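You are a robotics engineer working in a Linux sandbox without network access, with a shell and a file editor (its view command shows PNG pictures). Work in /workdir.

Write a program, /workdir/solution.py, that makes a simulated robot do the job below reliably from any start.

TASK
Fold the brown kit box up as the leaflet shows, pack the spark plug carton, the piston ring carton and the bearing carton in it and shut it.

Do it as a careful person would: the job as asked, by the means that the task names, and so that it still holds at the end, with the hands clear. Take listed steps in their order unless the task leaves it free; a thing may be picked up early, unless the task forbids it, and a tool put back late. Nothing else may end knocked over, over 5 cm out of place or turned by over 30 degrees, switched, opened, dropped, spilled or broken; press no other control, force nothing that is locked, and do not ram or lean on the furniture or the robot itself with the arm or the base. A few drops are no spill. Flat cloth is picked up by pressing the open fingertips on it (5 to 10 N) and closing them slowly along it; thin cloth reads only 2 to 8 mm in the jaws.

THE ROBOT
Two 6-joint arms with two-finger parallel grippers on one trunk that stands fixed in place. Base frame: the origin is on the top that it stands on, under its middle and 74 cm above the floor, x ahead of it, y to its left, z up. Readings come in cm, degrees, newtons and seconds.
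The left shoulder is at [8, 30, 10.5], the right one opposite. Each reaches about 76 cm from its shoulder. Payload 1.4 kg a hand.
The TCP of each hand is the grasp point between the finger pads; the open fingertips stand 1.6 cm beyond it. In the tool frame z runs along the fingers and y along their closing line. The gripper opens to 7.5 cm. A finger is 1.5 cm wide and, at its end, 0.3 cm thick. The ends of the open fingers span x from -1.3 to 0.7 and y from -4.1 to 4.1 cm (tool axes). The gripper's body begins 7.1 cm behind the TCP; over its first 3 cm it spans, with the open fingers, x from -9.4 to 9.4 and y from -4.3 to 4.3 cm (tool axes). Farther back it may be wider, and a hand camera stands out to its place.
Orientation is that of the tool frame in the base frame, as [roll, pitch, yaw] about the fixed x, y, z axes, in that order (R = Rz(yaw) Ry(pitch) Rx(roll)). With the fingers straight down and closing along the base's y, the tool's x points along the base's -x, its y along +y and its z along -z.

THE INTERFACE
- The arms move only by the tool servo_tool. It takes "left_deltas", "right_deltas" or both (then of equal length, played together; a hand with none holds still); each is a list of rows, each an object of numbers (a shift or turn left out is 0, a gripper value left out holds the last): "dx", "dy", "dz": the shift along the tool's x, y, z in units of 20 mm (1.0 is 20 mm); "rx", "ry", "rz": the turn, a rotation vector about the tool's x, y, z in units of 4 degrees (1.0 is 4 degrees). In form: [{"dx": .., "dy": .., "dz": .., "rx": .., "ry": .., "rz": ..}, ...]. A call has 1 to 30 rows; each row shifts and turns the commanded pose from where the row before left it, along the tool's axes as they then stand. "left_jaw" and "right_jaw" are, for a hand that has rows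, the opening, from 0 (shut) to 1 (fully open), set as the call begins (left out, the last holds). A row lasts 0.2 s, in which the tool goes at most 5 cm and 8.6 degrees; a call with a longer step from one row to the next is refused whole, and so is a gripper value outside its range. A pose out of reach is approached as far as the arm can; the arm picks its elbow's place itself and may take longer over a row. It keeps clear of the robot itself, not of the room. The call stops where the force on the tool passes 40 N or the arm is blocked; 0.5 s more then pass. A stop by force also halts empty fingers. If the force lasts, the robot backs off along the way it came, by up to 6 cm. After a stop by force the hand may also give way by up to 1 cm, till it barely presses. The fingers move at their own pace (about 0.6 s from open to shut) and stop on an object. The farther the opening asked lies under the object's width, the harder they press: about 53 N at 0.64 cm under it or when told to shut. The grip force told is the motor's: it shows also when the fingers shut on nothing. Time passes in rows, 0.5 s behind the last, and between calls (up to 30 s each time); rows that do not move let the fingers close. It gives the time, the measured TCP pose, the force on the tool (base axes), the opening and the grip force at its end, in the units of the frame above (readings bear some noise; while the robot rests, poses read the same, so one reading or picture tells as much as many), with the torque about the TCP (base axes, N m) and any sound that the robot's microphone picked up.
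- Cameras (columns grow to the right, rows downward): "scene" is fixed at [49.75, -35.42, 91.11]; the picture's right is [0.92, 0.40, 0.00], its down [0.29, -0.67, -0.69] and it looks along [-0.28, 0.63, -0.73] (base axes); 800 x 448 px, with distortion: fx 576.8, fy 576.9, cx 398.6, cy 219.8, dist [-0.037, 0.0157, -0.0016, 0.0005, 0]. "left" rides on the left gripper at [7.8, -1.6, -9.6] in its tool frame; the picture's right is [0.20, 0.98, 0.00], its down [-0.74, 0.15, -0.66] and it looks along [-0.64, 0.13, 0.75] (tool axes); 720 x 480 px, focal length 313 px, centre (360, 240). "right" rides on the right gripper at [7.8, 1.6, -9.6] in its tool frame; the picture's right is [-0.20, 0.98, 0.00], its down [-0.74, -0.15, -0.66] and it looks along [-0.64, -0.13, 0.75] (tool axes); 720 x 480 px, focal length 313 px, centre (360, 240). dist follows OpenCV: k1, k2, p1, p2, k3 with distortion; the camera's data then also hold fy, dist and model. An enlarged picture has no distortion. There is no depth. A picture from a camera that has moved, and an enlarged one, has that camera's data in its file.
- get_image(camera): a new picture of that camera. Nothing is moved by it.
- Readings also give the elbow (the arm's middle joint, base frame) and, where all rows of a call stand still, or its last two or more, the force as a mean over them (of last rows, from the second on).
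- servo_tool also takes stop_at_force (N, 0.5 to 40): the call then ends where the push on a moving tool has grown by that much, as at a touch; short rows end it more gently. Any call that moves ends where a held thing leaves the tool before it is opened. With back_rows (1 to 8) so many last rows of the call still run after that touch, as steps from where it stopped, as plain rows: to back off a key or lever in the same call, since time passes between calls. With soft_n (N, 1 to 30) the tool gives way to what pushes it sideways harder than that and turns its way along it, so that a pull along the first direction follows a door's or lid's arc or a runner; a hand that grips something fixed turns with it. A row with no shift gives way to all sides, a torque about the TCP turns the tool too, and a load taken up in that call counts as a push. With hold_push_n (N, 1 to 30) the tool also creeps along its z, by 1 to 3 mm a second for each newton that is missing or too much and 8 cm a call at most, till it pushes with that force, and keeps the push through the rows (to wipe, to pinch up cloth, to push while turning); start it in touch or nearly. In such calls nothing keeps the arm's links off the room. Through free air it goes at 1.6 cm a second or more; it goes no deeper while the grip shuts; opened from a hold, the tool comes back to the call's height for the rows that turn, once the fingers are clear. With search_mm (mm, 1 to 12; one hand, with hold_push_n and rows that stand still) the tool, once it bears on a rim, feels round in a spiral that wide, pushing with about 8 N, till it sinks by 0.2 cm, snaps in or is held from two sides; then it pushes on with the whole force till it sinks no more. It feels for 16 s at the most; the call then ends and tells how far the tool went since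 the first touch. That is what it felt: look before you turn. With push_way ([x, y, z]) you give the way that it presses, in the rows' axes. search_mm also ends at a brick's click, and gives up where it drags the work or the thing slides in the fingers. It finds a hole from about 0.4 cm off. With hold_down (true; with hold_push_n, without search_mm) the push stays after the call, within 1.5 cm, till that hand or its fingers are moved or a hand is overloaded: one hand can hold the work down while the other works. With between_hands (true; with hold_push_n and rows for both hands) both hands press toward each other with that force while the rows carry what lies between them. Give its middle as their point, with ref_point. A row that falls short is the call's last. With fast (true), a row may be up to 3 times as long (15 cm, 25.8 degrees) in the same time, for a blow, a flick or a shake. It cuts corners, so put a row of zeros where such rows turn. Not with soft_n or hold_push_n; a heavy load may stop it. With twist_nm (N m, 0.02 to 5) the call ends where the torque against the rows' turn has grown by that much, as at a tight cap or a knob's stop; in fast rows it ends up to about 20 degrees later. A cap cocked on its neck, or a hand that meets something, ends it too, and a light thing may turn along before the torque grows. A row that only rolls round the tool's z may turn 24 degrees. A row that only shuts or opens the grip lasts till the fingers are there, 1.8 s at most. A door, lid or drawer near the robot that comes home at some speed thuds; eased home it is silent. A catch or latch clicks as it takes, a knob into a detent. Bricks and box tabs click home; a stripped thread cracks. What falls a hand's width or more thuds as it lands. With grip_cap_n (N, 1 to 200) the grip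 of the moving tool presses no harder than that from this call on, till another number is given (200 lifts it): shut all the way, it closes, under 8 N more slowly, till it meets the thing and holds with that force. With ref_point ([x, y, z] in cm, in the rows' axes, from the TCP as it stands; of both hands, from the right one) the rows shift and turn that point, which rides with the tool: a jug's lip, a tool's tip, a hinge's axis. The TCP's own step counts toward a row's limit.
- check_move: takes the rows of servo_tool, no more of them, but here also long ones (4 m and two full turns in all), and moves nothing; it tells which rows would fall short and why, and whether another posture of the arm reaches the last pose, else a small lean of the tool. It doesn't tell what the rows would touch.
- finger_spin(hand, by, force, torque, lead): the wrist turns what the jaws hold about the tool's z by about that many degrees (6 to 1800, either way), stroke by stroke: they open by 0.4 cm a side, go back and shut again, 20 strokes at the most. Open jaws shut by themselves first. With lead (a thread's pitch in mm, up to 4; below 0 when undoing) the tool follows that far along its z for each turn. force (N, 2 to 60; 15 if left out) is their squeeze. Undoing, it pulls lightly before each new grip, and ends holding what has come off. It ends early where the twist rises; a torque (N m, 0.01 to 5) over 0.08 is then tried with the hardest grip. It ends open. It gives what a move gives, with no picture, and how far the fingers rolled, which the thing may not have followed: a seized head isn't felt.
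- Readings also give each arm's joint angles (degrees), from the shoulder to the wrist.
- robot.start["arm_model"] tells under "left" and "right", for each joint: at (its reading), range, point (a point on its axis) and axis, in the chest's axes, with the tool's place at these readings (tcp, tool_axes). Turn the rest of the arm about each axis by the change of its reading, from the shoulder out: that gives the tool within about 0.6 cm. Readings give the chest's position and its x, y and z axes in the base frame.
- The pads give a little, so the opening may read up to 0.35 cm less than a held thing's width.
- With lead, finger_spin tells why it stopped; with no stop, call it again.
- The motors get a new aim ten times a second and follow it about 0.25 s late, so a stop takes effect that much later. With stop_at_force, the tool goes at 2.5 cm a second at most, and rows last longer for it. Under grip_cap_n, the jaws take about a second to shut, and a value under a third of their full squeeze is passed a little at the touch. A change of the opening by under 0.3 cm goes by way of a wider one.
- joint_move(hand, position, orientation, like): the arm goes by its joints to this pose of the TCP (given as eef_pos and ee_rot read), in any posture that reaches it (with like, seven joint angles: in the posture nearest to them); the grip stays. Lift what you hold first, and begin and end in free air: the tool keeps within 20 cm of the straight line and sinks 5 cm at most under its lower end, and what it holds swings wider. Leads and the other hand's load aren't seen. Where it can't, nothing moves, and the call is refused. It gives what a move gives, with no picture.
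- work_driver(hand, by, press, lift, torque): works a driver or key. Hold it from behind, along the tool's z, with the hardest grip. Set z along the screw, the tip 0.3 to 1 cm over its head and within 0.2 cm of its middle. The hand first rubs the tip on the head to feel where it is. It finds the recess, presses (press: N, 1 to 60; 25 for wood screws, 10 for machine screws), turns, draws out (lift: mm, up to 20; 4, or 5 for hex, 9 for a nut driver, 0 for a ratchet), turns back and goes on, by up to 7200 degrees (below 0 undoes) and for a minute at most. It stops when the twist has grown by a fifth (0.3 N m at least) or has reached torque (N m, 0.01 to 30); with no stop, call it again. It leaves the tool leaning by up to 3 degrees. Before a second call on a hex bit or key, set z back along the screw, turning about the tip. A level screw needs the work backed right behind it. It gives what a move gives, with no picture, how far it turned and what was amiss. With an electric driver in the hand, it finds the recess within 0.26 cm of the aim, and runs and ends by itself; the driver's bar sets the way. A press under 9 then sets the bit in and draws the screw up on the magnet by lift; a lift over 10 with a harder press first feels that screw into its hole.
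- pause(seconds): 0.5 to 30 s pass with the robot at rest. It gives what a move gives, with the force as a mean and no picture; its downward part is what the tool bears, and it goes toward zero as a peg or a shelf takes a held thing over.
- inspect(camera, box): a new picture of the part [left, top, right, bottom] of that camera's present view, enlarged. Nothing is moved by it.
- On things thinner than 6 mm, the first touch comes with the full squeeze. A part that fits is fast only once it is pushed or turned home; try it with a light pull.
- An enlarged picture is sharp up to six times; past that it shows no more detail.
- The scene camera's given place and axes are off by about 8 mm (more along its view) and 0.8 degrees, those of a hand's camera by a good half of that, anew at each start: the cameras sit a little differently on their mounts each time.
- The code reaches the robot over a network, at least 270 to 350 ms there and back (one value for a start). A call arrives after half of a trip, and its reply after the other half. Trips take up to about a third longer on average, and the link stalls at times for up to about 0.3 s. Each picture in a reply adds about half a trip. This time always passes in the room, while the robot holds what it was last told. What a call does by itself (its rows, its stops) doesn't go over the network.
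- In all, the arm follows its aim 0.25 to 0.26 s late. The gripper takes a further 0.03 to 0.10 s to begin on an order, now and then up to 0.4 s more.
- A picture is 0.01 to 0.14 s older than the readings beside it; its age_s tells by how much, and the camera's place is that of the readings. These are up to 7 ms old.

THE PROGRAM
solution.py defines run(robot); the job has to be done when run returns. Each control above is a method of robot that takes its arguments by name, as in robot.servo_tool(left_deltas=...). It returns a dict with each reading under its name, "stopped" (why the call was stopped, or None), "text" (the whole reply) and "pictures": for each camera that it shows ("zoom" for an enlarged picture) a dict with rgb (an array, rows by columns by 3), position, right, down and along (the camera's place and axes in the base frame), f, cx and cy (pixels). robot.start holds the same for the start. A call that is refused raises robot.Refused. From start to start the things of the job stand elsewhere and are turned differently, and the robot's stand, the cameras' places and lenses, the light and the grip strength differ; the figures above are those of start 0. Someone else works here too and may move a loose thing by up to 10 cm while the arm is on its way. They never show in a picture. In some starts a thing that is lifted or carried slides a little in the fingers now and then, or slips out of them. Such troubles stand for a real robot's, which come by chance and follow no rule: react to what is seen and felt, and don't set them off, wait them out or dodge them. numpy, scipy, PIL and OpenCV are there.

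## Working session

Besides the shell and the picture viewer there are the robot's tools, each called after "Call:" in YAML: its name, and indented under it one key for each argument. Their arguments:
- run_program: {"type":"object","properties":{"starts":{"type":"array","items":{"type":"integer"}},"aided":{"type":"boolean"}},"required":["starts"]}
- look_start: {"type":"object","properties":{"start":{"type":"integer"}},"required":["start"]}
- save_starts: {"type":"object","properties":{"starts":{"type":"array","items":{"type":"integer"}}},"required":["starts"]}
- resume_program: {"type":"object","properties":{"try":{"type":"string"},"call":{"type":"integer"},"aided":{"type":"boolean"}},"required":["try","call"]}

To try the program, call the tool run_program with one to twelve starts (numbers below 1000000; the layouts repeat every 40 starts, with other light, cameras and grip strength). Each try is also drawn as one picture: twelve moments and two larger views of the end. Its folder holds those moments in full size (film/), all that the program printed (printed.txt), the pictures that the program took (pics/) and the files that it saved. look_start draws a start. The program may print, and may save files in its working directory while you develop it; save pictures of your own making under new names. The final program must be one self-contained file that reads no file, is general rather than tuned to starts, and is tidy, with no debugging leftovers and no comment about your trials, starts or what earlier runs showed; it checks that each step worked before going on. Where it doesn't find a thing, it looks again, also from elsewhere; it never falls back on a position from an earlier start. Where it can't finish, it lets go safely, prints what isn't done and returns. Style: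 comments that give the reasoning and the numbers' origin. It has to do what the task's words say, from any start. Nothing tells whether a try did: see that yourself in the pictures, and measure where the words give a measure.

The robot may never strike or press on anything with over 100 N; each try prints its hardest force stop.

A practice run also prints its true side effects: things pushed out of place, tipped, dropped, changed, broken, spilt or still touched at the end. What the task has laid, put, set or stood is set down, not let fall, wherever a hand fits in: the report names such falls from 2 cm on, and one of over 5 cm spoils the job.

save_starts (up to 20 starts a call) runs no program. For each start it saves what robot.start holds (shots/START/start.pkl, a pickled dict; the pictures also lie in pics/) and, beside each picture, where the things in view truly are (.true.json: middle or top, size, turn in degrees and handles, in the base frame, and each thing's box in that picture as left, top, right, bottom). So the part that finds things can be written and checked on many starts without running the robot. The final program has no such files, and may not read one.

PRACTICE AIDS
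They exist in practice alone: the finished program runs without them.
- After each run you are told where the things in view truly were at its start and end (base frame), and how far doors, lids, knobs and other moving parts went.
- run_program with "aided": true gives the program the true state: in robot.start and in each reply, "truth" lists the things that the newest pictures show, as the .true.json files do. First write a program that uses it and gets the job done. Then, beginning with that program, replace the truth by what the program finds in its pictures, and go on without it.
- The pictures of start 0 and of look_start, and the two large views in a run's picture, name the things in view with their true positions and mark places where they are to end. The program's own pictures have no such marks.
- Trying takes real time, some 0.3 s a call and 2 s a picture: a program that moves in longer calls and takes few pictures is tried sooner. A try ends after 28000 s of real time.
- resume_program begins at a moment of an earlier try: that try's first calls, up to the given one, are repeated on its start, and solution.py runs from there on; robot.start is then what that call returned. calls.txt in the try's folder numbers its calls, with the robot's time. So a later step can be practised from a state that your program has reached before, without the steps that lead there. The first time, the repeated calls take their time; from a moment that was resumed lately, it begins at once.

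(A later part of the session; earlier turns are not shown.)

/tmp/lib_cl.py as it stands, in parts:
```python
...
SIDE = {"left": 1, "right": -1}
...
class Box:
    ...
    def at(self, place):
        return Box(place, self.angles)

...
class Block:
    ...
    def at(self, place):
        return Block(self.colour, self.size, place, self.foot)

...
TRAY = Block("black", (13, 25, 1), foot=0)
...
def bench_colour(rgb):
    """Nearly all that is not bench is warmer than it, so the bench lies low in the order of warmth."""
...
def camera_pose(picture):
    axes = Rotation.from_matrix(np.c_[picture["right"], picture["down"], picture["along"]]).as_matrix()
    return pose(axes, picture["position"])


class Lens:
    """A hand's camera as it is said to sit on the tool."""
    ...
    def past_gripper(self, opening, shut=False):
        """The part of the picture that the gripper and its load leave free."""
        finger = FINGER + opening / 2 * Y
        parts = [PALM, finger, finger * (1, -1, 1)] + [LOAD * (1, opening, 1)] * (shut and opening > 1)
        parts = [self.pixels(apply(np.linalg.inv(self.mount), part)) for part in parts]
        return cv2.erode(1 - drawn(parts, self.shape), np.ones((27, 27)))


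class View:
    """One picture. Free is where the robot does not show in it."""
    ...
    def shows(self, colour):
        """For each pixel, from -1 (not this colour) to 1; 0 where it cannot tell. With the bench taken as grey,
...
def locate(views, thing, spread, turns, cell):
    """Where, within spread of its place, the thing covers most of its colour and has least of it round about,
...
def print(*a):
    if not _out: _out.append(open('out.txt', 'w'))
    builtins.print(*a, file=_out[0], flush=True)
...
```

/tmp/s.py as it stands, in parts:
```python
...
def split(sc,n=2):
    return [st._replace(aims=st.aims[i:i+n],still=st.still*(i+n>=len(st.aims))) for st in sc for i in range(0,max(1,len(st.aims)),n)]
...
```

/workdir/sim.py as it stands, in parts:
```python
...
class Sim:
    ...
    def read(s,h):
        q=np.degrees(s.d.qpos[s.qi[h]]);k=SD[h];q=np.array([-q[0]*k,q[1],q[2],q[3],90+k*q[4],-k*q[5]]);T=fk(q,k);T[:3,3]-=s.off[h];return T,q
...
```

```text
truly, parts that move: brown kit box inner wall turns from 90 (shut) to 0 (open) degrees: -0 at the start, -0.3 to 107.5 on the way, 88.6 at the end; brown kit box wall top turns from 90 (shut) to 0 (open) degrees: -0 at the start, -0.9 to 101.2 on the way, 90.6 at the end; brown kit box left front ear turns from 90 (shut) to 0 (open) degrees: -0 at the start, -45 to 161.5 on the way, 89.6 at the end; brown kit box front wall turns from 90 (shut) to 0 (open) degrees: -0 at the start, -0.3 to 90.6 on the way, 89.5 at the end; brown kit box left side turns from 90 (shut) to 0 (open) degrees: -0 at the start, -0 to 152.6 on the way, 91.4 at the end; brown kit box right front ear turns from 90 (shut) to 0 (open) degrees: -0 at the start, -39.5 to 158.8 on the way, 89.6 at the end; brown kit box right side turns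 from 90 (shut) to 0 (open) degrees: -0 at the start, -0 to 151.3 on the way, 91.3 at the end; brown kit box right back ear turns from 90 (shut) to 0 (open) degrees: 0 at the start, -39.8 to 160.6 on the way, 90.1 at the end
Backing off: the box is no longer where it was

start 124: the program ran to its end; ended at 2090 s after 829 calls; force stops 0; side effects: none; picture: runs/061_start124/film.png
truly, at the start (base frame, cm): brown kit box middle [24.2, -35.2, 0.2], turned 97.0 degrees; spark plug carton middle [34.7, 1.5, 1.5], turned -110.0 degrees; brown kit box inside top [24.0, -35.2, 0.3], turned 97.0 degrees; piston ring carton middle [27.4, 4.2, 1.3], turned -110.0 degrees; bearing carton middle [19.5, 7.0, 1.4], turned -110.0 degrees; brown kit box inner wall middle [39.5, -33.2, 0.2], turned to -0.0 degrees (shut 90.0, open 0.0); brown kit box wall top middle [36.6, -33.6, 0.2], turned to -0.0 degrees (shut 90.0, open 0.0); brown kit box front wall middle [33.7, -34.0, 0.2], turned to -0.0 degrees (shut 90.0, open 0.0); brown kit box right front ear middle [32.1, -22.3, 0.2], turned to -0.0 degrees (shut 90.0, open 0.0); brown kit box left front ear middle [35.1, -45.7, 0.2], turned to -0.0 degrees (shut 90.0, open 0.0); brown kit box right side middle [22.7, -23.4, 0.2], turned to -0.0 degrees (shut 90.0, open 0.0); brown kit box left side middle [25.6, -46.9, 0.2], turned to -0.0 degrees (shut 90.0, open 0.0); brown kit box back wall middle [14.7, -36.3, 0.2], turned to -0.0 degrees (shut 90.0, open 0.0); brown kit box right back ear middle [13.3, -24.6, 0.2], turned to 0.0 degrees (shut 90.0, open 0.0); spares tray middle [27.0, 4.3, 0.5], turned -110.0 degrees; brown kit box left back ear middle [16.2, -48.0, 0.2], turned to 0.0 degrees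 (shut 90.0, open 0.0)
truly, at the end (base frame, cm): brown kit box back wall middle [34.6, -26.6, 2.8], turned to 87.8 degrees (shut 90.0, open 0.0); brown kit box lid middle [33.0, -20.5, 5.1], turned to 95.0 degrees (shut 90.0, open 0.0); brown kit box right lid wing middle [24.6, -22.5, 3.1], turned to 91.7 degrees (shut 90.0, open 0.0); brown kit box right side middle [24.1, -22.2, 2.8], turned to 91.3 degrees (shut 90.0, open 0.0); brown kit box left lid wing middle [41.3, -18.2, 3.1], turned to 92.8 degrees (shut 90.0, open 0.0); brown kit box left side middle [41.7, -17.5, 2.8], turned to 90.1 degrees (shut 90.0, open 0.0); brown kit box wall top middle [31.2, -13.5, 5.5], turned to 88.0 degrees (shut 90.0, open 0.0); brown kit box inner wall middle [31.3, -13.8, 2.9], turned to 91.4 degrees (shut 90.0, open 0.0); brown kit box front wall middle [31.1, -13.2, 2.8], turned to 89.5 degrees (shut 90.0, open 0.0); spares tray middle [27.4, 3.6, 0.5], turned -110.0 degrees
truly, parts that move: brown kit box inner wall turns from 90 (shut) to 0 (open) degrees: -0 at the start, -0.3 to 111 on the way, 91.4 at the end; brown kit box wall top turns from 90 (shut) to 0 (open) degrees: -0 at the start, -0 to 105.5 on the way, 88 at the end; brown kit box front wall turns from 90 (shut) to 0 (open) degrees: -0 at the start, -0.3 to 90.8 on the way, 89.5 at the end; brown kit box right front ear turns from 90 (shut) to 0 (open) degrees: -0 at the start, -47.2 to 161.8 on the way, 89.6 at the end; brown kit box left front ear turns from 90 (shut) to 0 (open) degrees: -0 at the start, -44.9 to 163.5 on the way, 89.6 at the end; brown kit box right side turns from 90 (shut) to 0 (open) degrees: -0 at the start, -0 to 153.2 on the way, 91.3 at the end; brown kit box left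 side turns from 90 (shut) to 0 (open) degrees: -0 at the start, -0 to 152.6 on the way, 90.1 at the end; brown kit box back wall turns from 90 (shut) to 0 (open) degrees: -0 at the start, -1 to 90.6 on the way, 87.8 at the end

start 126: the program ran to its end; ended at 1872 s after 756 calls; force stops 0; side effects: none; picture: runs/061_start126/film.png
truly, at the start (base frame, cm): brown kit box middle [25.6, -36.6, 0.2], turned 63.0 degrees; brown kit box inside top [25.4, -36.5, 0.3], turned 63.0 degrees; piston ring carton middle [18.0, 2.6, 1.3], turned 174.0 degrees; bearing carton middle [18.9, 11.0, 1.4], turned 174.0 degrees; brown kit box right front ear middle [39.4, -30.4, 0.2], turned to -0.0 degrees (shut 90.0, open 0.0); brown kit box right side middle [30.9, -26.1, 0.2], turned to -0.0 degrees (shut 90.0, open 0.0); brown kit box front wall middle [34.1, -41.0, 0.2], turned to -0.0 degrees (shut 90.0, open 0.0); brown kit box wall top middle [36.8, -42.3, 0.2], turned to -0.0 degrees (shut 90.0, open 0.0); brown kit box inner wall middle [39.4, -43.7, 0.2], turned to -0.0 degrees (shut 90.0, open 0.0); brown kit box right back ear middle [22.5, -21.8, 0.2], turned to 0.0 degrees (shut 90.0, open 0.0); brown kit box back wall middle [17.0, -32.3, 0.2], turned to -0.0 degrees (shut 90.0, open 0.0); brown kit box left front ear middle [28.7, -51.4, 0.2], turned to -0.0 degrees (shut 90.0, open 0.0); brown kit box left side middle [20.2, -47.2, 0.2], turned to -0.0 degrees (shut 90.0, open 0.0); brown kit box right lid wing middle [13.5, -18.5, 0.2], turned to 0.0 degrees (shut 90.0, open 0.0); brown kit box lid middle [9.0, -28.2, 0.2], turned to -0.0 degrees (shut 90.0, open 0.0); brown kit box left back ear middle [11.8, -42.8, 0.2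], turned to 0.0 degrees (shut 90.0, open 0.0)
truly, at the end (base frame, cm): brown kit box back wall middle [37.5, -27.9, 2.8], turned to 87.8 degrees (shut 90.0, open 0.0); brown kit box lid middle [34.1, -22.6, 5.1], turned to 95.1 degrees (shut 90.0, open 0.0); brown kit box right side middle [26.0, -26.8, 2.8], turned to 91.3 degrees (shut 90.0, open 0.0); brown kit box wall top middle [30.2, -16.4, 5.4], turned to 91.8 degrees (shut 90.0, open 0.0); brown kit box left lid wing middle [41.3, -17.8, 3.1], turned to 92.6 degrees (shut 90.0, open 0.0); brown kit box front wall middle [30.1, -16.1, 2.8], turned to 89.5 degrees (shut 90.0, open 0.0); brown kit box left side middle [41.5, -17.1, 2.8], turned to 89.8 degrees (shut 90.0, open 0.0); spares tray middle [18.4, 3.0, 0.5], turned 173.0 degrees
truly, parts that move: brown kit box right front ear turns from 90 (shut) to 0 (open) degrees: -0 at the start, -40.6 to 159.1 on the way, 89.6 at the end; brown kit box right side turns from 90 (shut) to 0 (open) degrees: -0 at the start, -0 to 151.6 on the way, 91.3 at the end; brown kit box front wall turns from 90 (shut) to 0 (open) degrees: -0 at the start, -0.6 to 90.6 on the way, 89.5 at the end; brown kit box wall top turns from 90 (shut) to 0 (open) degrees: -0 at the start, -0.2 to 106.9 on the way, 91.8 at the end; brown kit box inner wall turns from 90 (shut) to 0 (open) degrees: -0 at the start, -0.2 to 109.9 on the way, 87.4 at the end; brown kit box right back ear turns from 90 (shut) to 0 (open) degrees: 0 at the start, -41 to 159 on the way, 89.5 at the end; brown kit box back wall turns from 90 (shut) to 0 (open) degrees: -0 at the start, -1.1 to 90.5 on the way, 87.8 at the end; brown kit box left front ear turns from 90 (shut) to 0 (open) degrees: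 -0 at the start, -44.5 to 161 on the way, 89.6 at the end

start 129: the program ran to its end; ended at 1999 s after 820 calls; force stops 0; side effects: kit tray was pushed out of place; picture: runs/061_start129/film.png
truly, at the start (base frame, cm): brown kit box middle [20.2, -5.4, 0.2], turned 58.0 degrees; spark plug carton middle [35.2, 19.0, 1.5], turned -90.0 degrees; brown kit box inside top [20.0, -5.3, 0.3], turned 58.0 degrees; piston ring carton middle [27.4, 19.0, 1.3], turned -90.0 degrees; bearing carton middle [19.0, 19.1, 1.4], turned -90.0 degrees; spares tray middle [27.0, 19.0, 0.5], turned -90.0 degrees; brown kit box inner wall middle [33.4, -13.5, 0.2], turned to -0.0 degrees (shut 90.0, open 0.0); brown kit box wall top middle [30.9, -12.0, 0.2], turned to -0.0 degrees (shut 90.0, open 0.0); brown kit box left front ear middle [22.1, -20.4, 0.2], turned to -0.0 degrees (shut 90.0, open 0.0); brown kit box front wall middle [28.3, -10.4, 0.2], turned to -0.0 degrees (shut 90.0, open 0.0); brown kit box right side middle [26.4, 4.7, 0.2], turned to -0.0 degrees (shut 90.0, open 0.0); brown kit box left side middle [14.0, -15.4, 0.2], turned to -0.0 degrees (shut 90.0, open 0.0); brown kit box right front ear middle [34.5, -0.3, 0.2], turned to -0.0 degrees (shut 90.0, open 0.0); brown kit box right lid wing middle [9.7, 13.7, 0.2], turned to 0.0 degrees (shut 90.0, open 0.0); brown kit box left back ear middle [5.9, -10.4, 0.2], turned to 0.0 degrees (shut 90.0, open 0.0); brown kit box back wall middle [12.0, -0.4, 0.2], turned to -0.0 degrees (shut 90.0, open 0.0)
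truly, at the end (base frame, cm): spares tray middle [26.4, 19.0, 0.5], turned 93.0 degrees; brown kit box back wall middle [31.9, -9.2, 2.8], turned to 87.8 degrees (shut 90.0, open 0.0); brown kit box wall top middle [28.7, 4.1, 5.5], turned to 86.6 degrees (shut 90.0, open 0.0); brown kit box front wall middle [28.7, 4.4, 2.8], turned to 89.5 degrees (shut 90.0, open 0.0); brown kit box lid middle [30.4, -3.0, 5.2], turned to 94.6 degrees (shut 90.0, open 0.0); brown kit box inner wall middle [28.8, 3.7, 2.9], turned to 92.6 degrees (shut 90.0, open 0.0); brown kit box lid flap middle [28.9, 3.2, 2.7], turned to 85.1 degrees (shut 90.0, open 0.0); brown kit box right side middle [21.4, -4.5, 2.8], turned to 91.3 degrees (shut 90.0, open 0.0); brown kit box left lid wing middle [38.7, -0.9, 3.2], turned to 93.2 degrees (shut 90.0, open 0.0); brown kit box left side middle [39.1, -0.3, 2.8], turned to 91.4 degrees (shut 90.0, open 0.0)
truly, parts that move: brown kit box inner wall turns from 90 (shut) to 0 (open) degrees: -0 at the start, -0.4 to 110.1 on the way, 92.6 at the end; brown kit box wall top turns from 90 (shut) to 0 (open) degrees: -0 at the start, -1.8 to 100.8 on the way, 86.6 at the end; brown kit box left front ear turns from 90 (shut) to 0 (open) degrees: -0 at the start, -42.1 to 161.9 on the way, 89.6 at the end; brown kit box front wall turns from 90 (shut) to 0 (open) degrees: -0 at the start, -0.2 to 90.6 on the way, 89.5 at the end; brown kit box right side turns from 90 (shut) to 0 (open) degrees: -0 at the start, -0 to 151.8 on the way, 91.3 at the end; brown kit box left side turns from 90 (shut) to 0 (open) degrees: -0 at the start, -0 to 151.9 on the way, 91.4 at the end; brown kit box right front ear turns from 90 (shut) to 0 (open) degrees: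 -0 at the start, -41.7 to 160.8 on the way, 89.6 at the end; brown kit box right lid wing turns from 90 (shut) to 0 (open) degrees: 0 at the start, 0 to 156 on the way, 91.6 at the end

start 131: the program ran to its end; ended at 1966 s after 786 calls; force stops 0; side effects: none; picture: runs/061_start131/film.png
truly, at the start (base frame, cm): brown kit box middle [26.5, -38.1, 0.2], turned -160.0 degrees; spark plug carton middle [18.8, 11.4, 1.5], turned 53.0 degrees; brown kit box inside top [26.6, -38.3, 0.3], turned -160.0 degrees; piston ring carton middle [25.1, 6.7, 1.3], turned 53.0 degrees; bearing carton middle [31.8, 1.7, 1.4], turned 53.0 degrees; brown kit box left side middle [37.6, -34.0, 0.2], turned to -0.0 degrees (shut 90.0, open 0.0); brown kit box left front ear middle [34.3, -25.1, 0.2], turned to -0.0 degrees (shut 90.0, open 0.0); brown kit box left back ear middle [40.9, -43.0, 0.2], turned to 0.0 degrees (shut 90.0, open 0.0); brown kit box front wall middle [23.2, -29.1, 0.2], turned to -0.0 degrees (shut 90.0, open 0.0); brown kit box wall top middle [22.2, -26.3, 0.2], turned to -0.0 degrees (shut 90.0, open 0.0); brown kit box inner wall middle [21.2, -23.6, 0.2], turned to 0.0 degrees (shut 90.0, open 0.0); brown kit box back wall middle [29.9, -47.1, 0.2], turned to -0.0 degrees (shut 90.0, open 0.0); brown kit box left lid wing middle [43.1, -52.2, 0.2], turned to 0.0 degrees (shut 90.0, open 0.0); spares tray middle [25.4, 6.4, 0.5], turned 53.0 degrees; brown kit box lid middle [33.0, -55.6, 0.2], turned to 0.0 degrees (shut 90.0, open 0.0); brown kit box right side middle [15.5, -42.2, 0.2], turned to -0.0 degrees (shut 90.0, open 0.0)
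truly, at the end (base frame, cm): brown kit box back wall middle [37.5, -25.6, 2.8], turned to 87.8 degrees (shut 90.0, open 0.0); brown kit box lid middle [33.8, -20.5, 5.1], turned to 95.0 degrees (shut 90.0, open 0.0); brown kit box wall top middle [29.6, -14.5, 5.5], turned to 85.7 degrees (shut 90.0, open 0.0); brown kit box inner wall middle [29.8, -14.8, 2.9], turned to 93.5 degrees (shut 90.0, open 0.0); brown kit box left lid wing middle [40.7, -15.3, 3.1], turned to 92.5 degrees (shut 90.0, open 0.0); brown kit box front wall middle [29.4, -14.3, 2.8], turned to 89.5 degrees (shut 90.0, open 0.0); brown kit box left side middle [40.9, -14.6, 2.8], turned to 89.8 degrees (shut 90.0, open 0.0); spares tray middle [25.6, 6.4, 0.5], turned 53.0 degrees
truly, parts that move: brown kit box left side turns from 90 (shut) to 0 (open) degrees: -0 at the start, -0 to 152.9 on the way, 89.8 at the end; brown kit box left front ear turns from 90 (shut) to 0 (open) degrees: -0 at the start, -45.7 to 165 on the way, 89.6 at the end; brown kit box left back ear turns from 90 (shut) to 0 (open) degrees: 0 at the start, -46 to 166.6 on the way, 89.5 at the end; brown kit box front wall turns from 90 (shut) to 0 (open) degrees: -0 at the start, -0.2 to 90.7 on the way, 89.5 at the end; brown kit box wall top turns from 90 (shut) to 0 (open) degrees: -0 at the start, -0 to 97.9 on the way, 85.7 at the end; brown kit box inner wall turns from 90 (shut) to 0 (open) degrees: 0 at the start, -0.1 to 111.6 on the way, 93.5 at the end; brown kit box back wall turns from 90 (shut) to 0 (open) degrees: -0 at the start, -0.9 to 90.6 on the way, 87.8 at the end; brown kit box left lid wing turns from 90 (shut) to 0 (open) degrees: 0 at the start, -0.1 to 157.8 on the way, 92.5 at the end

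start 134: the program ran to its end; ended at 2086 s after 817 calls; force stops 0; side effects: none; picture: runs/061_start134/film.png
truly, at the start (base frame, cm): brown kit box middle [18.1, 47.0, 0.2], turned -12.0 degrees; spark plug carton middle [21.7, 14.4, 1.5], turned -3.0 degrees; brown kit box inside top [18.1, 47.1, 0.3], turned -12.0 degrees; piston ring carton middle [21.3, 6.6, 1.3], turned -3.0 degrees; bearing carton middle [20.8, -1.8, 1.4], turned -3.0 degrees; brown kit box right front ear middle [27.6, 35.2, 0.2], turned to -0.0 degrees (shut 90.0, open 0.0); brown kit box right side middle [29.6, 44.5, 0.2], turned to -0.0 degrees (shut 90.0, open 0.0); box folding leaflet middle [58.6, 44.4, 13.3], turned -89.0 degrees; brown kit box wall top middle [15.4, 34.7, 0.2], turned to -0.0 degrees (shut 90.0, open 0.0); brown kit box front wall middle [16.1, 37.6, 0.2], turned to -0.0 degrees (shut 90.0, open 0.0); brown kit box inner wall middle [14.8, 31.8, 0.2], turned to 0.0 degrees (shut 90.0, open 0.0); brown kit box right back ear middle [31.6, 53.8, 0.2], turned to 0.0 degrees (shut 90.0, open 0.0); spares tray middle [21.2, 6.2, 0.5], turned -3.0 degrees; blue work shorts middle [56.6, -0.1, 3.4], its own corners (two of the hem, then the upper outer ends) [[61.2, -1.1, 0.1], [60.3, 11.8, 0.1], [49.9, 11.7, 0.5], [47.3, -3.1, 0.2]], the middle of its top edge [54.6, 7.5, 0.1], 18% lying open; brown kit box back wall middle [20.0, 56.3, 0.2], turned to -0.0 degrees (shut 90.0, open 0.0); brown kit box right lid wing middle [32.4, 63.3, 0.2], turned to 0.0 degrees (shut 90.0, open 0.0)
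truly, at the end (base frame, cm): brown kit box lid middle [38.2, 30.2, 5.1], turned to 95.1 degrees (shut 90.0, open 0.0); brown kit box left lid wing middle [30.2, 33.5, 3.1], turned to 91.4 degrees (shut 90.0, open 0.0); brown kit box left side middle [29.5, 33.2, 2.8], turned to 91.0 degrees (shut 90.0, open 0.0); brown kit box back wall middle [40.7, 36.0, 2.8], turned to 87.8 degrees (shut 90.0, open 0.0); brown kit box wall top middle [35.3, 23.5, 5.5], turned to 85.3 degrees (shut 90.0, open 0.0); brown kit box inner wall middle [35.4, 23.9, 2.9], turned to 93.9 degrees (shut 90.0, open 0.0); brown kit box lid flap middle [35.6, 24.3, 2.6], turned to 84.6 degrees (shut 90.0, open 0.0); brown kit box front wall middle [35.1, 23.2, 2.8], turned to 89.5 degrees (shut 90.0, open 0.0); brown kit box right side middle [46.3, 26.0, 2.8], turned to 89.8 degrees (shut 90.0, open 0.0); box folding leaflet middle [58.6, 44.4, 13.3], turned -89.0 degrees; spares tray middle [20.8, 5.9, 0.5], turned -3.0 degrees; blue work shorts middle [56.6, -0.1, 3.4], its own corners (two of the hem, then the upper outer ends) [[61.2, -1.1, 0.1], [60.3, 11.8, 0.1], [49.9, 11.7, 0.5], [47.3, -3.1, 0.2]], the middle of its top edge [54.6, 7.5, 0.1], 18% lying open
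truly, parts that move: brown kit box right front ear turns from 90 (shut) to 0 (open) degrees: -0 at the start, -46.3 to 162.4 on the way, 89.6 at the end; brown kit box right side turns from 90 (shut) to 0 (open) degrees: -0 at the start, -0 to 153 on the way, 89.8 at the end; brown kit box wall top turns from 90 (shut) to 0 (open) degrees: -0 at the start, -0.2 to 97.5 on the way, 85.3 at the end; brown kit box front wall turns from 90 (shut) to 0 (open) degrees: -0 at the start, -0.9 to 90.6 on the way, 89.5 at the end; brown kit box inner wall turns from 90 (shut) to 0 (open) degrees: 0 at the start, -0.2 to 113 on the way, 93.9 at the end; brown kit box right back ear turns from 90 (shut) to 0 (open) degrees: 0 at the start, -46.6 to 171.2 on the way, 89.5 at the end; brown kit box back wall turns from 90 (shut) to 0 (open) degrees: -0 at the start, -1 to 90.5 on the way, 87.8 at the end; brown kit box right lid wing turns from 90 (shut) to 0 (open) degrees: 0 at the start, 0 to 158.8 on the way, 93.2 at the end

start 139: the program ran to its end; ended at 1971 s after 806 calls; force stops 0; side effects: none; picture: runs/061_start139/film.png
truly, at the start (base frame, cm): brown kit box middle [25.7, -0.6, 0.2], turned -164.0 degrees; spark plug carton middle [25.4, 29.3, 1.5], turned -170.0 degrees; brown kit box inside top [25.7, -0.8, 0.3], turned -164.0 degrees; piston ring carton middle [24.1, 37.0, 1.3], turned -170.0 degrees; bearing carton middle [22.6, 45.3, 1.4], turned -170.0 degrees; brown kit box lid flap middle [33.3, -26.8, 0.2], turned to 0.0 degrees (shut 90.0, open 0.0); brown kit box left lid wing middle [41.2, -15.8, 0.2], turned to 0.0 degrees (shut 90.0, open 0.0); brown kit box lid middle [30.9, -18.5, 0.2], turned to 0.0 degrees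 (shut 90.0, open 0.0); spares tray middle [24.0, 37.4, 0.5], turned -170.0 degrees; brown kit box left front ear middle [34.3, 11.8, 0.2], turned to -0.0 degrees (shut 90.0, open 0.0); brown kit box right lid wing middle [20.7, -21.8, 0.2], turned to 0.0 degrees (shut 90.0, open 0.0); brown kit box back wall middle [28.4, -9.8, 0.2], turned to -0.0 degrees (shut 90.0, open 0.0); brown kit box left back ear middle [39.7, -6.5, 0.2], turned to 0.0 degrees (shut 90.0, open 0.0); brown kit box inner wall middle [21.3, 14.3, 0.2], turned to 0.0 degrees (shut 90.0, open 0.0); brown kit box wall top middle [22.2, 11.4, 0.2], turned to -0.0 degrees (shut 90.0, open 0.0); brown kit box front wall middle [23.0, 8.6, 0.2], turned to -0.0 degrees (shut 90.0, open 0.0)
truly, at the end (base frame, cm): brown kit box middle [28.8, 6.7, 0.2], turned -164.0 degrees; spark plug carton middle [29.8, 3.5, 1.4], turned 15.0 degrees; spares tray middle [24.0, 37.4, 0.5], turned -170.0 degrees; brown kit box wall top middle [27.0, 13.1, 5.4], turned to 94.5 degrees (shut 90.0, open 0.0); brown kit box front wall middle [27.0, 13.4, 2.8], turned to 89.5 degrees (shut 90.0, open 0.0); brown kit box inner wall middle [27.1, 12.8, 2.8], turned to 85.0 degrees (shut 90.0, open 0.0); brown kit box lid flap middle [27.3, 12.3, 2.6], turned to 84.3 degrees (shut 90.0, open 0.0); brown kit box left side middle [37.6, 9.2, 2.8], turned to 91.4 degrees (shut 90.0, open 0.0); brown kit box left lid wing middle [37.2, 8.6, 3.1], turned to 92.6 degrees (shut 90.0, open 0.0); brown kit box lid middle [29.0, 6.1, 5.1], turned to 95.1 degrees (shut 90.0, open 0.0); brown kit box left back ear middle [36.5, 2.1, 2.7], turned to 90.8 degrees (shut 90.0, open 0.0); brown kit box right lid wing middle [20.6, 4.0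, 3.1], turned to 91.8 degrees (shut 90.0, open 0.0); brown kit box right side middle [20.1, 4.3, 2.8], turned to 91.3 degrees (shut 90.0, open 0.0); brown kit box right back ear middle [24.6, -1.2, 2.7], turned to 90.6 degrees (shut 90.0, open 0.0); brown kit box back wall middle [30.7, 0.0, 2.8], turned to 87.8 degrees (shut 90.0, open 0.0)
truly, parts that move: brown kit box lid flap turns from 90 (shut) to 0 (open) degrees: 0 at the start, 0 to 111.4 on the way, 84.3 at the end; brown kit box left lid wing turns from 90 (shut) to 0 (open) degrees: 0 at the start, 0 to 158.2 on the way, 92.6 at the end; brown kit box lid turns from 90 (shut) to 0 (open) degrees: 0 at the start, -1.6 to 95.1 on the way, 95.1 at the end; brown kit box left front ear turns from 90 (shut) to 0 (open) degrees: -0 at the start, -46.2 to 157.4 on the way, 89.6 at the end; brown kit box right lid wing turns from 90 (shut) to 0 (open) degrees: 0 at the start, 0 to 156.2 on the way, 91.8 at the end; brown kit box back wall turns from 90 (shut) to 0 (open) degrees: -0 at the start, -1.4 to 90.5 on the way, 87.8 at the end; brown kit box left back ear turns from 90 (shut) to 0 (open) degrees: 0 at the start, -46.6 to 164.5 on the way, 90.8 at the end; brown kit box inner wall turns from 90 (shut) to 0 (open) degrees: 0 at the start, -0.1 to 109.9 on the way, 85 at the end
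```

View /workdir/runs/061_start129/film.png

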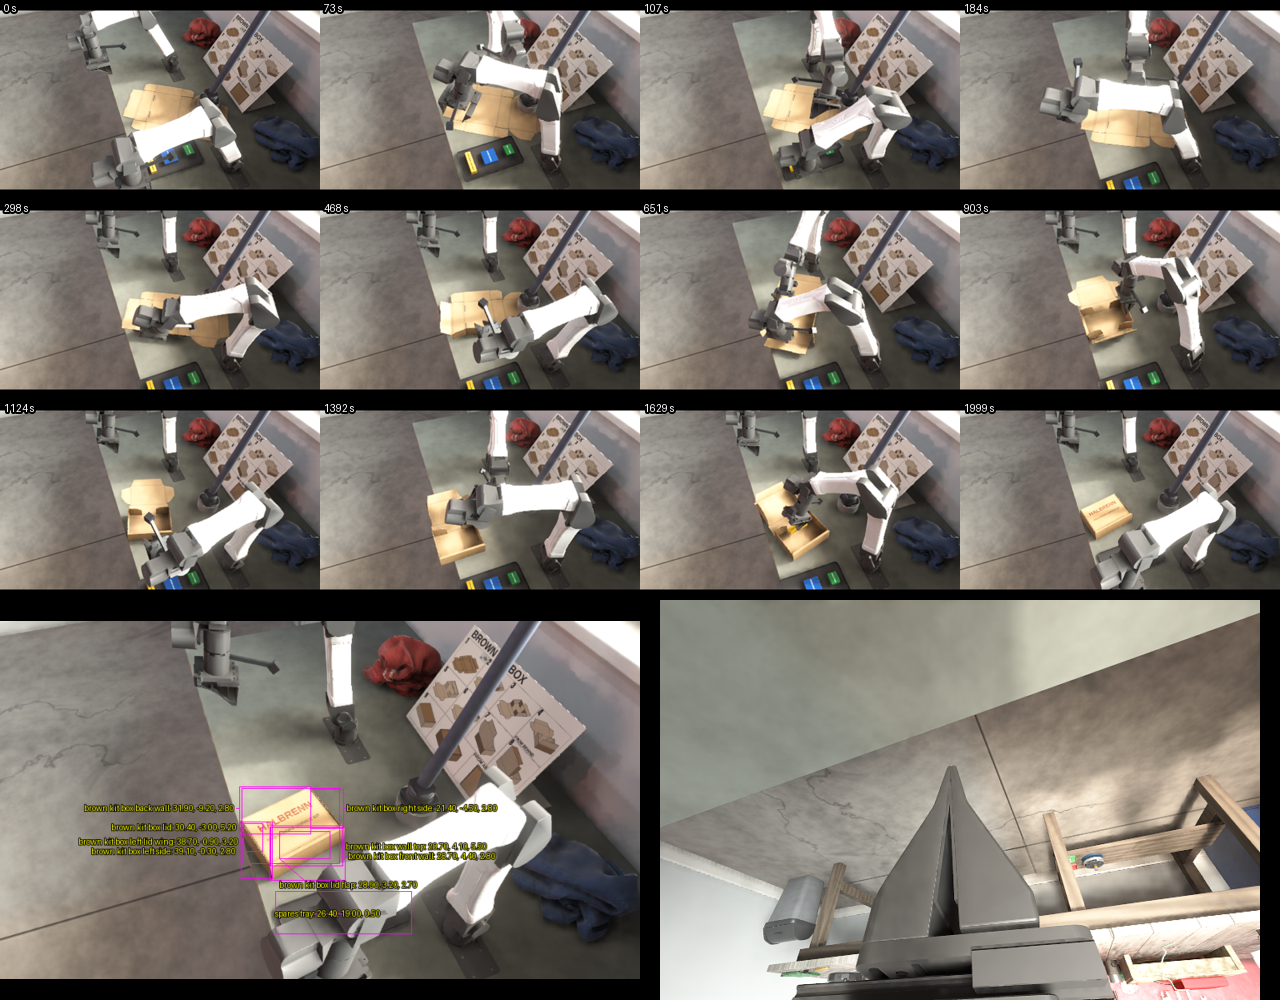

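```bash
cd /workdir; grep -n get_image runs/061_start129/calls.txt | awk '{printf "%s:%s ", NR, $1}' | sed 's/:[0-9]*:/:/g'; echo; ls runs/061_start129/pics | grep png | tr '\n' ' '; cat mont.py
```

```text
1:2 2:4 3:6 4:8 5:10 6:12 7:14 8:16 9:18 10:20 11:22 12:24 13:26 14:28 15:30 16:32 17:34 18:36 19:38 20:40 21:41 22:50 23:52 24:54 25:56 26:62 27:64 28:65 29:67 30:69 31:71 32:73 33:75 34:77 35:80 36:90 37:92 38:102 39:104 40:115 41:117 42:125 43:127 44:137 45:139 46:149 47:151 48:161 49:164 50:174 51:176 52:184 53:186 54:198 55:201 56:209 57:212 58:222 59:224 60:232 61:235 62:243 63:245 64:259 65:261 66:269 67:271 68:279 69:281 70:295 71:297 72:309 73:311 74:325 75:327 76:344 77:346 78:348 79:350 80:358 81:360 82:370 83:372 84:374 85:376 86:384 87:387 88:395 89:397 90:420 91:422 92:424 93:428 94:443 95:445 96:447 97:450 98:461 99:464 100:474 101:476 102:484 103:487 104:499 105:501 106:511 107:514 108:522 109:525 110:535 111:538 112:546 113:548 114:560 115:563 116:571 117:573 118:583 119:586 120:597 121:599 122:601 123:609 124:611 125:614 126:629 127:631 128:633 129:635 130:640 131:652 132:660 133:662 134:664 135:669 136:680 137:688 138:690 139:692 140:697 141:707 142:715 143:717 144:719 145:721 146:729 147:731 148:740 149:751 150:753 151:755 152:759 153:768 154:771 155:773 156:775 157:777 158:779 159:781 160:783 161:785 162:787 163:789 164:791 165:793 166:802 167:804 168:813 169:816 170:818 
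000_left.png 000_right.png 000_scene.png 002_left.png 005_right.png 007_left.png 010_right.png 012_left.png 015_right.png 017_left.png 020_right.png 023_left.png 025_right.png 028_left.png 031_right.png 033_left.png 036_right.png 039_left.png 042_left.png 044_left.png 047_left.png 049_right.png 052_right.png 053_left.png 065_left.png 068_left.png 070_right.png 073_right.png 080_right.png 083_left.png 084_right.png 087_left.png 089_right.png 092_left.png 094_right.png 096_left.png 099_right.png 103_left.png 114_left.png 117_left.png 129_left.png 131_left.png 144_left.png 147_left.png 155_left.png 158_left.png 169_left.png 172_right.png 183_right.png 185_right.png 196_right.png 199_left.png 211_left.png 213_left.png 222_left.png 224_right.png 237_right.png 241_left.png 249_left.png 253_right.png 263_right.png 266_right.png 274_right.png 277_left.png 286_left.png 288_left.png 303_left.png 305_left.png 313_left.png 316_left.png 324_left.png 326_left.png 341_left.png 343_right.png 356_right.png 358_right.png 373_right.png 375_right.png 393_left.png 395_left.png 397_left.png 399_left.png 408_left.png 410_left.png 420_left.png 422_left.png 425_left.png 427_right.png 435_right.png 438_left.png 446_left.png 449_right.png 472_left.png 475_left.png 477_left.png 481_right.png 496_left.png 499_left.png 501_left.png 504_right.png 515_right.png 518_right.png 529_right.png 531_left.png 539_left.png 542_right.png 555_right.png 557_right.png 567_right.png 570_left.png 578_left.png 582_right.png 592_right.png 595_left.png 603_left.png 605_right.png 618_right.png 621_left.png 629_left.png 631_left.png 642_left.png 645_right.png 656_right.png 658_right.png 660_right.png 668_right.png 670_right.png 673_left.png 689_right.png 691_right.png 693_left.png 695_left.png 700_left.png 712_left.png 721_left.png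 723_left.png 725_left.png 730_left.png 741_left.png 749_left.png 751_left.png 753_left.png 758_left.png 769_left.png 777_left.png 779_right.png 781_right.png 783_left.png 791_left.png 793_left.png 803_left.png 814_right.png 816_left.png 818_left.png 822_left.png 831_left.png 834_left.png 836_left.png 838_left.png 840_right.png 843_left.png 845_right.png 847_left.png 849_right.png 851_left.png 853_right.png 855_right.png 857_right.png 866_left.png 868_left.png 877_left.png 880_left.png 882_left.png import sys,cv2,numpy as np,glob
# mont.py cols scale files...   (files relative to newest run if not found)
cols=int(sys.argv[1]);sc=float(sys.argv[2]);fs=[]
last=sorted(glob.glob('/workdir/runs/*'))[-1]
for f in sys.argv[3:]: fs+=sorted(glob.glob(f)) or sorted(glob.glob(last+'/'+f))
ims=[cv2.resize(cv2.imread(f),None,fx=sc,fy=sc,interpolation=cv2.INTER_AREA) for f in fs]
h=max(i.shape[0] for i in ims);w=max(i.shape[1] for i in ims)
o=np.zeros((h*((len(ims)+cols-1)//cols),w*cols,3),'u1')
for k,i in enumerate(ims):
    cv2.putText(i,fs[k].split('/')[-1][:-4],(3,14),0,.5,(0,255,255),1)
    o[k//cols*h:k//cols*h+i.shape[0],k%cols*w:k%cols*w+i.shape[1]]=i
cv2.imwrite('/workdir/v/a.png',o)
```

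```bash
cd /workdir; d=runs/061_start129/pics; python3 mont.py 3 0.6 $d/831_left.png $d/834_left.png $d/836_left.png $d/855_right.png $d/857_right.png $d/866_left.png $d/868_left.png $d/877_left.png $d/880_left.png; cat $d/831_left.json
```

```text
{"position": [22.57, 28.58, 22.42], "right": [0.9408, 0.1864, 0.2831], "down": [-0.0754, -0.6992, 0.7109], "along": [0.3305, -0.6902, -0.6438], "f": 312.8, "cx": 360.0, "cy": 240.0, "age_s": 0.032}
```

View /workdir/v/a.png

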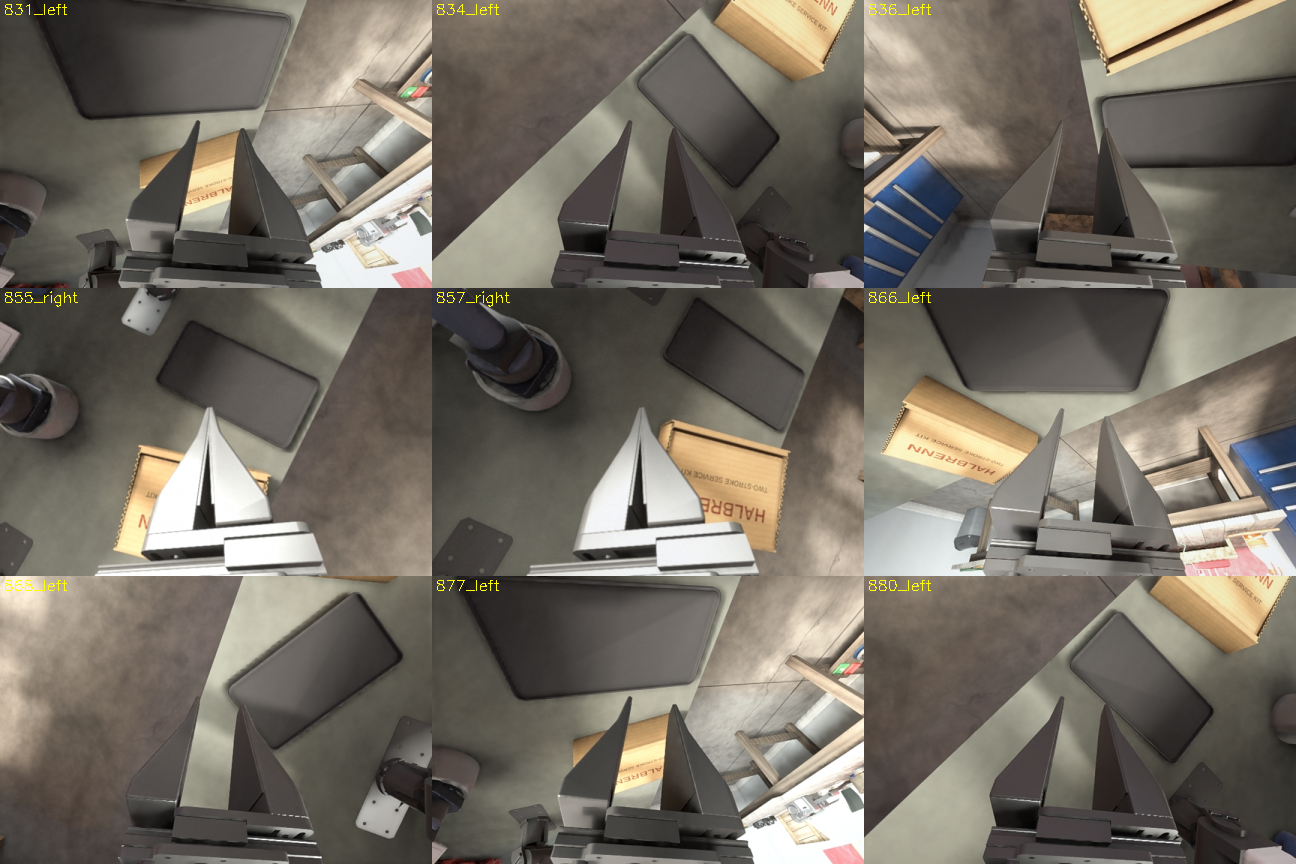

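```bash
cd /workdir; cat > tv.py <<'E'
# offline tray maps for final (log-less) runs:  tv.py RUNDIR pic...
import sys,json,glob
exec(''.join(open(f).read() for f in sorted(glob.glob('/workdir/src/[a-d]_*.py'))))
def load(f):
    p=json.load(open(f[:-4]+'.json')); p['rgb']=cv2.imread(f)[...,::-1].copy(); return p
def grey(d,hand): return np.median([bench_colour(load(f)['rgb']) for f in sorted(glob.glob(f'{d}/pics/*_{hand}.png'))[:7]],0)
def view(f,g,opening=3):
    hand=f[:-4].split('_')[-1]; p=load(f); s=SIDE[hand]
    M=camera_pose(dict(position=(7.8,-1.6*s,-9.6),right=(.2*s,.98,0),down=(-.74,.15*s,-.66),along=(-.64,.13*s,.75)))
    v=View.__new__(View); v.camera=camera_pose(p); v.lens=Lens(p,v.camera@np.linalg.inv(M)); v.rgb=cv2.GaussianBlur(p['rgb'].astype('f4'),(0,0),.8); v.grey=g; v.colours={}; v.hand=hand
    v.free=cv2.erode(v.lens.past_gripper(opening),np.ones((9,9)),borderValue=0); return v
if __name__=='__main__':
    d=sys.argv[1]; rows=[]
    for n in sys.argv[2:]:
        f=glob.glob(f'{d}/pics/{n}_*.png')[0]; h=f[:-4].split('_')[-1]; g=grey(d,h); v=view(f,g)
        b=(v.rgb+3)/v.grey; r,gr,bl=np.moveaxis(b/b.sum(2,keepdims=True),2,0)
        found,_=next(locate([v],TRAY.at((29,31,90)),14,np.arange(-90,91,10),.4)); found,score=next(locate([v],found,1.5,np.arange(-12,13,1.5),.15)); print(n,g,found.place,score)
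        rows.append(np.hstack([v.rgb[...,::-1]]+[np.dstack([127+127*np.clip(m,-1,1)]*3) for m in (v.shows('black'),v.shows('brown'),(gr-1/3)*40)]))
    cv2.imwrite('/workdir/v/a.png',cv2.resize(np.vstack(rows),None,fx=.45,fy=.45,interpolation=cv2.INTER_AREA))
E
python3 tv.py runs/061_start129 831 834 836 855 877
```

```text
831 [1.03301887 1.00961538 0.95684803] [20.75 24.6   3.  ] 0.06596203
834 [1.03301887 1.00961538 0.95684803] [19.85 24.75  4.5 ] 0.39564016
836 [1.03301887 1.00961538 0.95684803] [21.05 18.5  94.5 ] 0.395431
855 [1.03162055 1.01030928 0.96      ] [25.95 21.15 93.  ] 0.39729312
877 [1.03301887 1.00961538 0.95684803] [20.05 24.1   6.  ] 0.093922034[ WARN:0@2.592] global loadsave.cpp:1063 imwrite_ Unsupported depth image for selected encoder is fallbacked to CV_8U.
```

View /workdir/v/a.png

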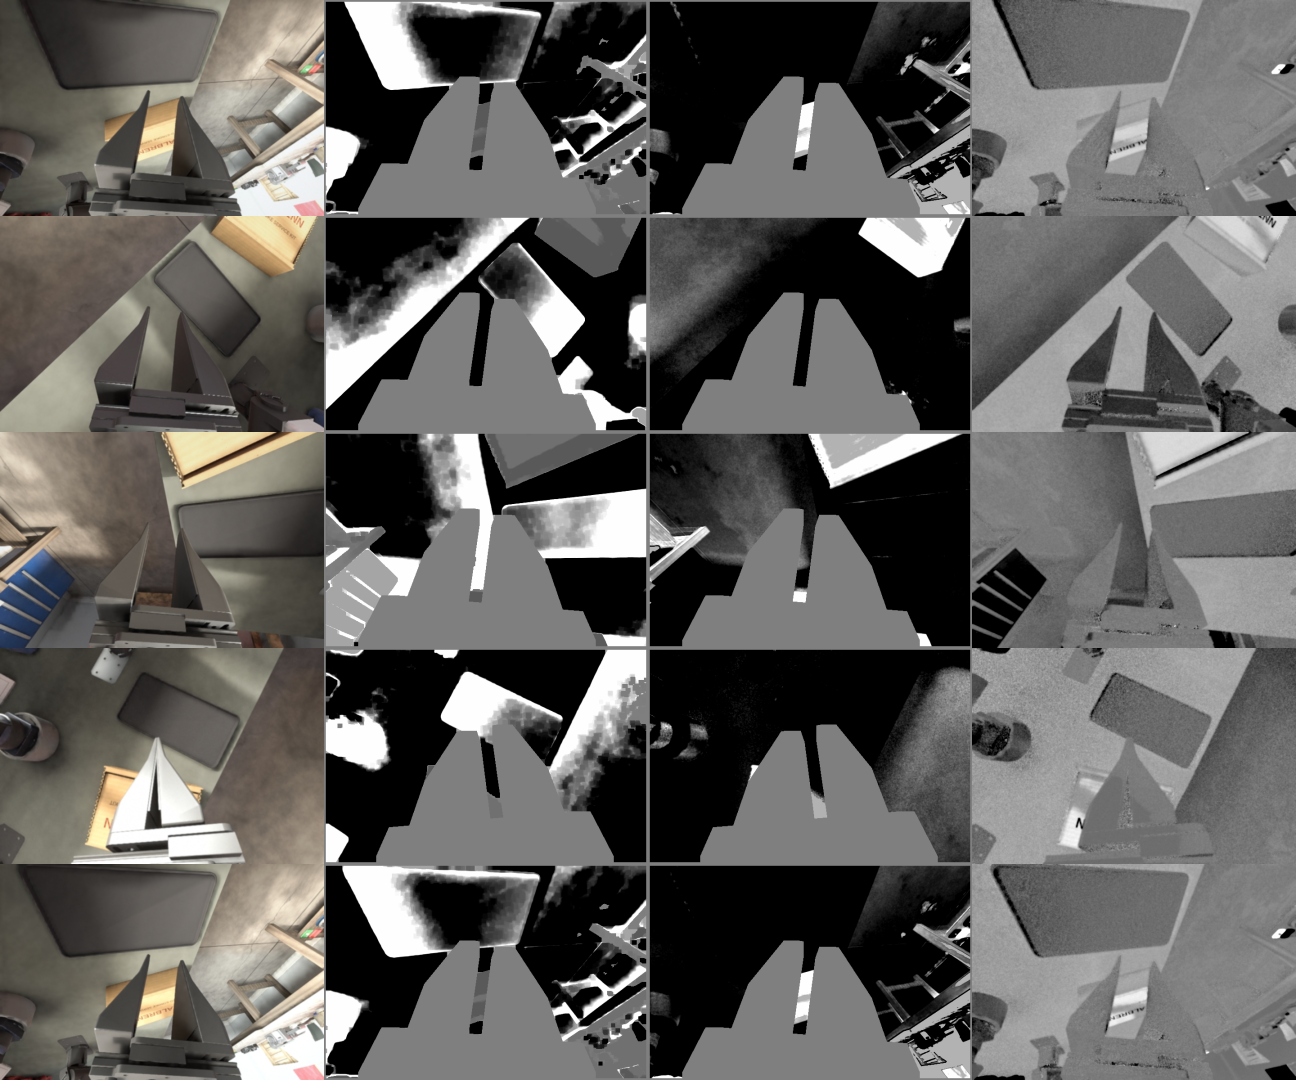

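```bash
cd /workdir; head -5 tb.py vt.py vt1.py vt2.py vt3.py vt4.py vt5.py | cut -c1-220; grep -h "spot black" runs/060*/out.txt runs/058*/out.txt | wc -l; grep -c "spot black NONE" runs/060*/out.txt runs/058*/out.txt
```

```text
==> tb.py <==
from cl import *
# tb.py RUN:START:lo:hi : true box pose over time
for a in sys.argv[1:]:
    r,s,lo,hi=a.split(':');d,L=load(r,s);o=[]
    for n,e in enumerate(L['log'],L['call']):

==> vt.py <==
"""vt.py RUN:START:lo:hi ... : match again; errors before and now"""
from rp import *
import multiprocessing as mp
LOCK={**dict(zip(FRONT,(89.5,84,95))),**dict.fromkeys((*SIDES,'left front ear','right front ear'),90.3)}
def one(a):

==> vt1.py <==
import pickle,glob,subprocess,sys,time,multiprocessing as mp
import pnp
exec(subprocess.run('cat src/[a-d]_*.py',shell=True,capture_output=True,text=True).stdout)
np.set_printoptions(precision=1,suppress=True,linewidth=220);cv2.setNumThreads(1)
def one(d):

==> vt2.py <==
import pickle,glob,subprocess,sys
exec(subprocess.run('cat src/[a-d]_*.py',shell=True,capture_output=True,text=True).stdout)
rows=[]
for n,idx in((24,(0,1,5,14)),(31,(0,1,2,3)),(29,(0,1,13,14))):
    L=pickle.load(open(f'runs/049_start{n}/log.pkl','rb'))

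==> vt3.py <==
import pickle,glob,subprocess,sys
exec(subprocess.run('cat src/[a-d]_*.py',shell=True,capture_output=True,text=True).stdout)
np.set_printoptions(precision=3,suppress=True,linewidth=200)
for d in sorted(glob.glob('runs/049*')):
    L=pickle.load(open(d+'/log.pkl','rb'));tr={}

==> vt4.py <==
import pickle,glob,subprocess,sys,time
import pnp
exec(subprocess.run('cat src/[a-d]_*.py',shell=True,capture_output=True,text=True).stdout)
np.set_printoptions(precision=1,suppress=True,linewidth=220)
ims=[]

==> vt5.py <==
from rp import *
import multiprocessing as mp,re
LOCK={**dict(zip(FRONT,(89.5,84,95))),**dict.fromkeys((*SIDES,'left front ear','right front ear'),90.3)}
def one(d):
    r,st=re.findall(r'\d+',d);R=Replay(str(int(r)),st);o=[]
99
runs/060_start62/out.txt:0
runs/060_start63/out.txt:0
runs/060_start65/out.txt:0
runs/060_start66/out.txt:1
runs/060_start67/out.txt:0
runs/060_start70/out.txt:1
runs/060_start73/out.txt:0
runs/060_start74/out.txt:0
runs/060_start76/out.txt:1
runs/060_start77/out.txt:0
runs/060_start79/out.txt:0
runs/060_start96/out.txt:0
runs/058_start41/out.txt:3
runs/058_start43/out.txt:1
runs/058_start45/out.txt:1
runs/058_start48/out.txt:1
runs/058_start50/out.txt:0
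runs/058_start52/out.txt:1
runs/058_start53/out.txt:0
runs/058_start56/out.txt:0
runs/058_start57/out.txt:0
runs/058_start58/out.txt:0
runs/058_start60/out.txt:0
runs/058_start61/out.txt:0
```

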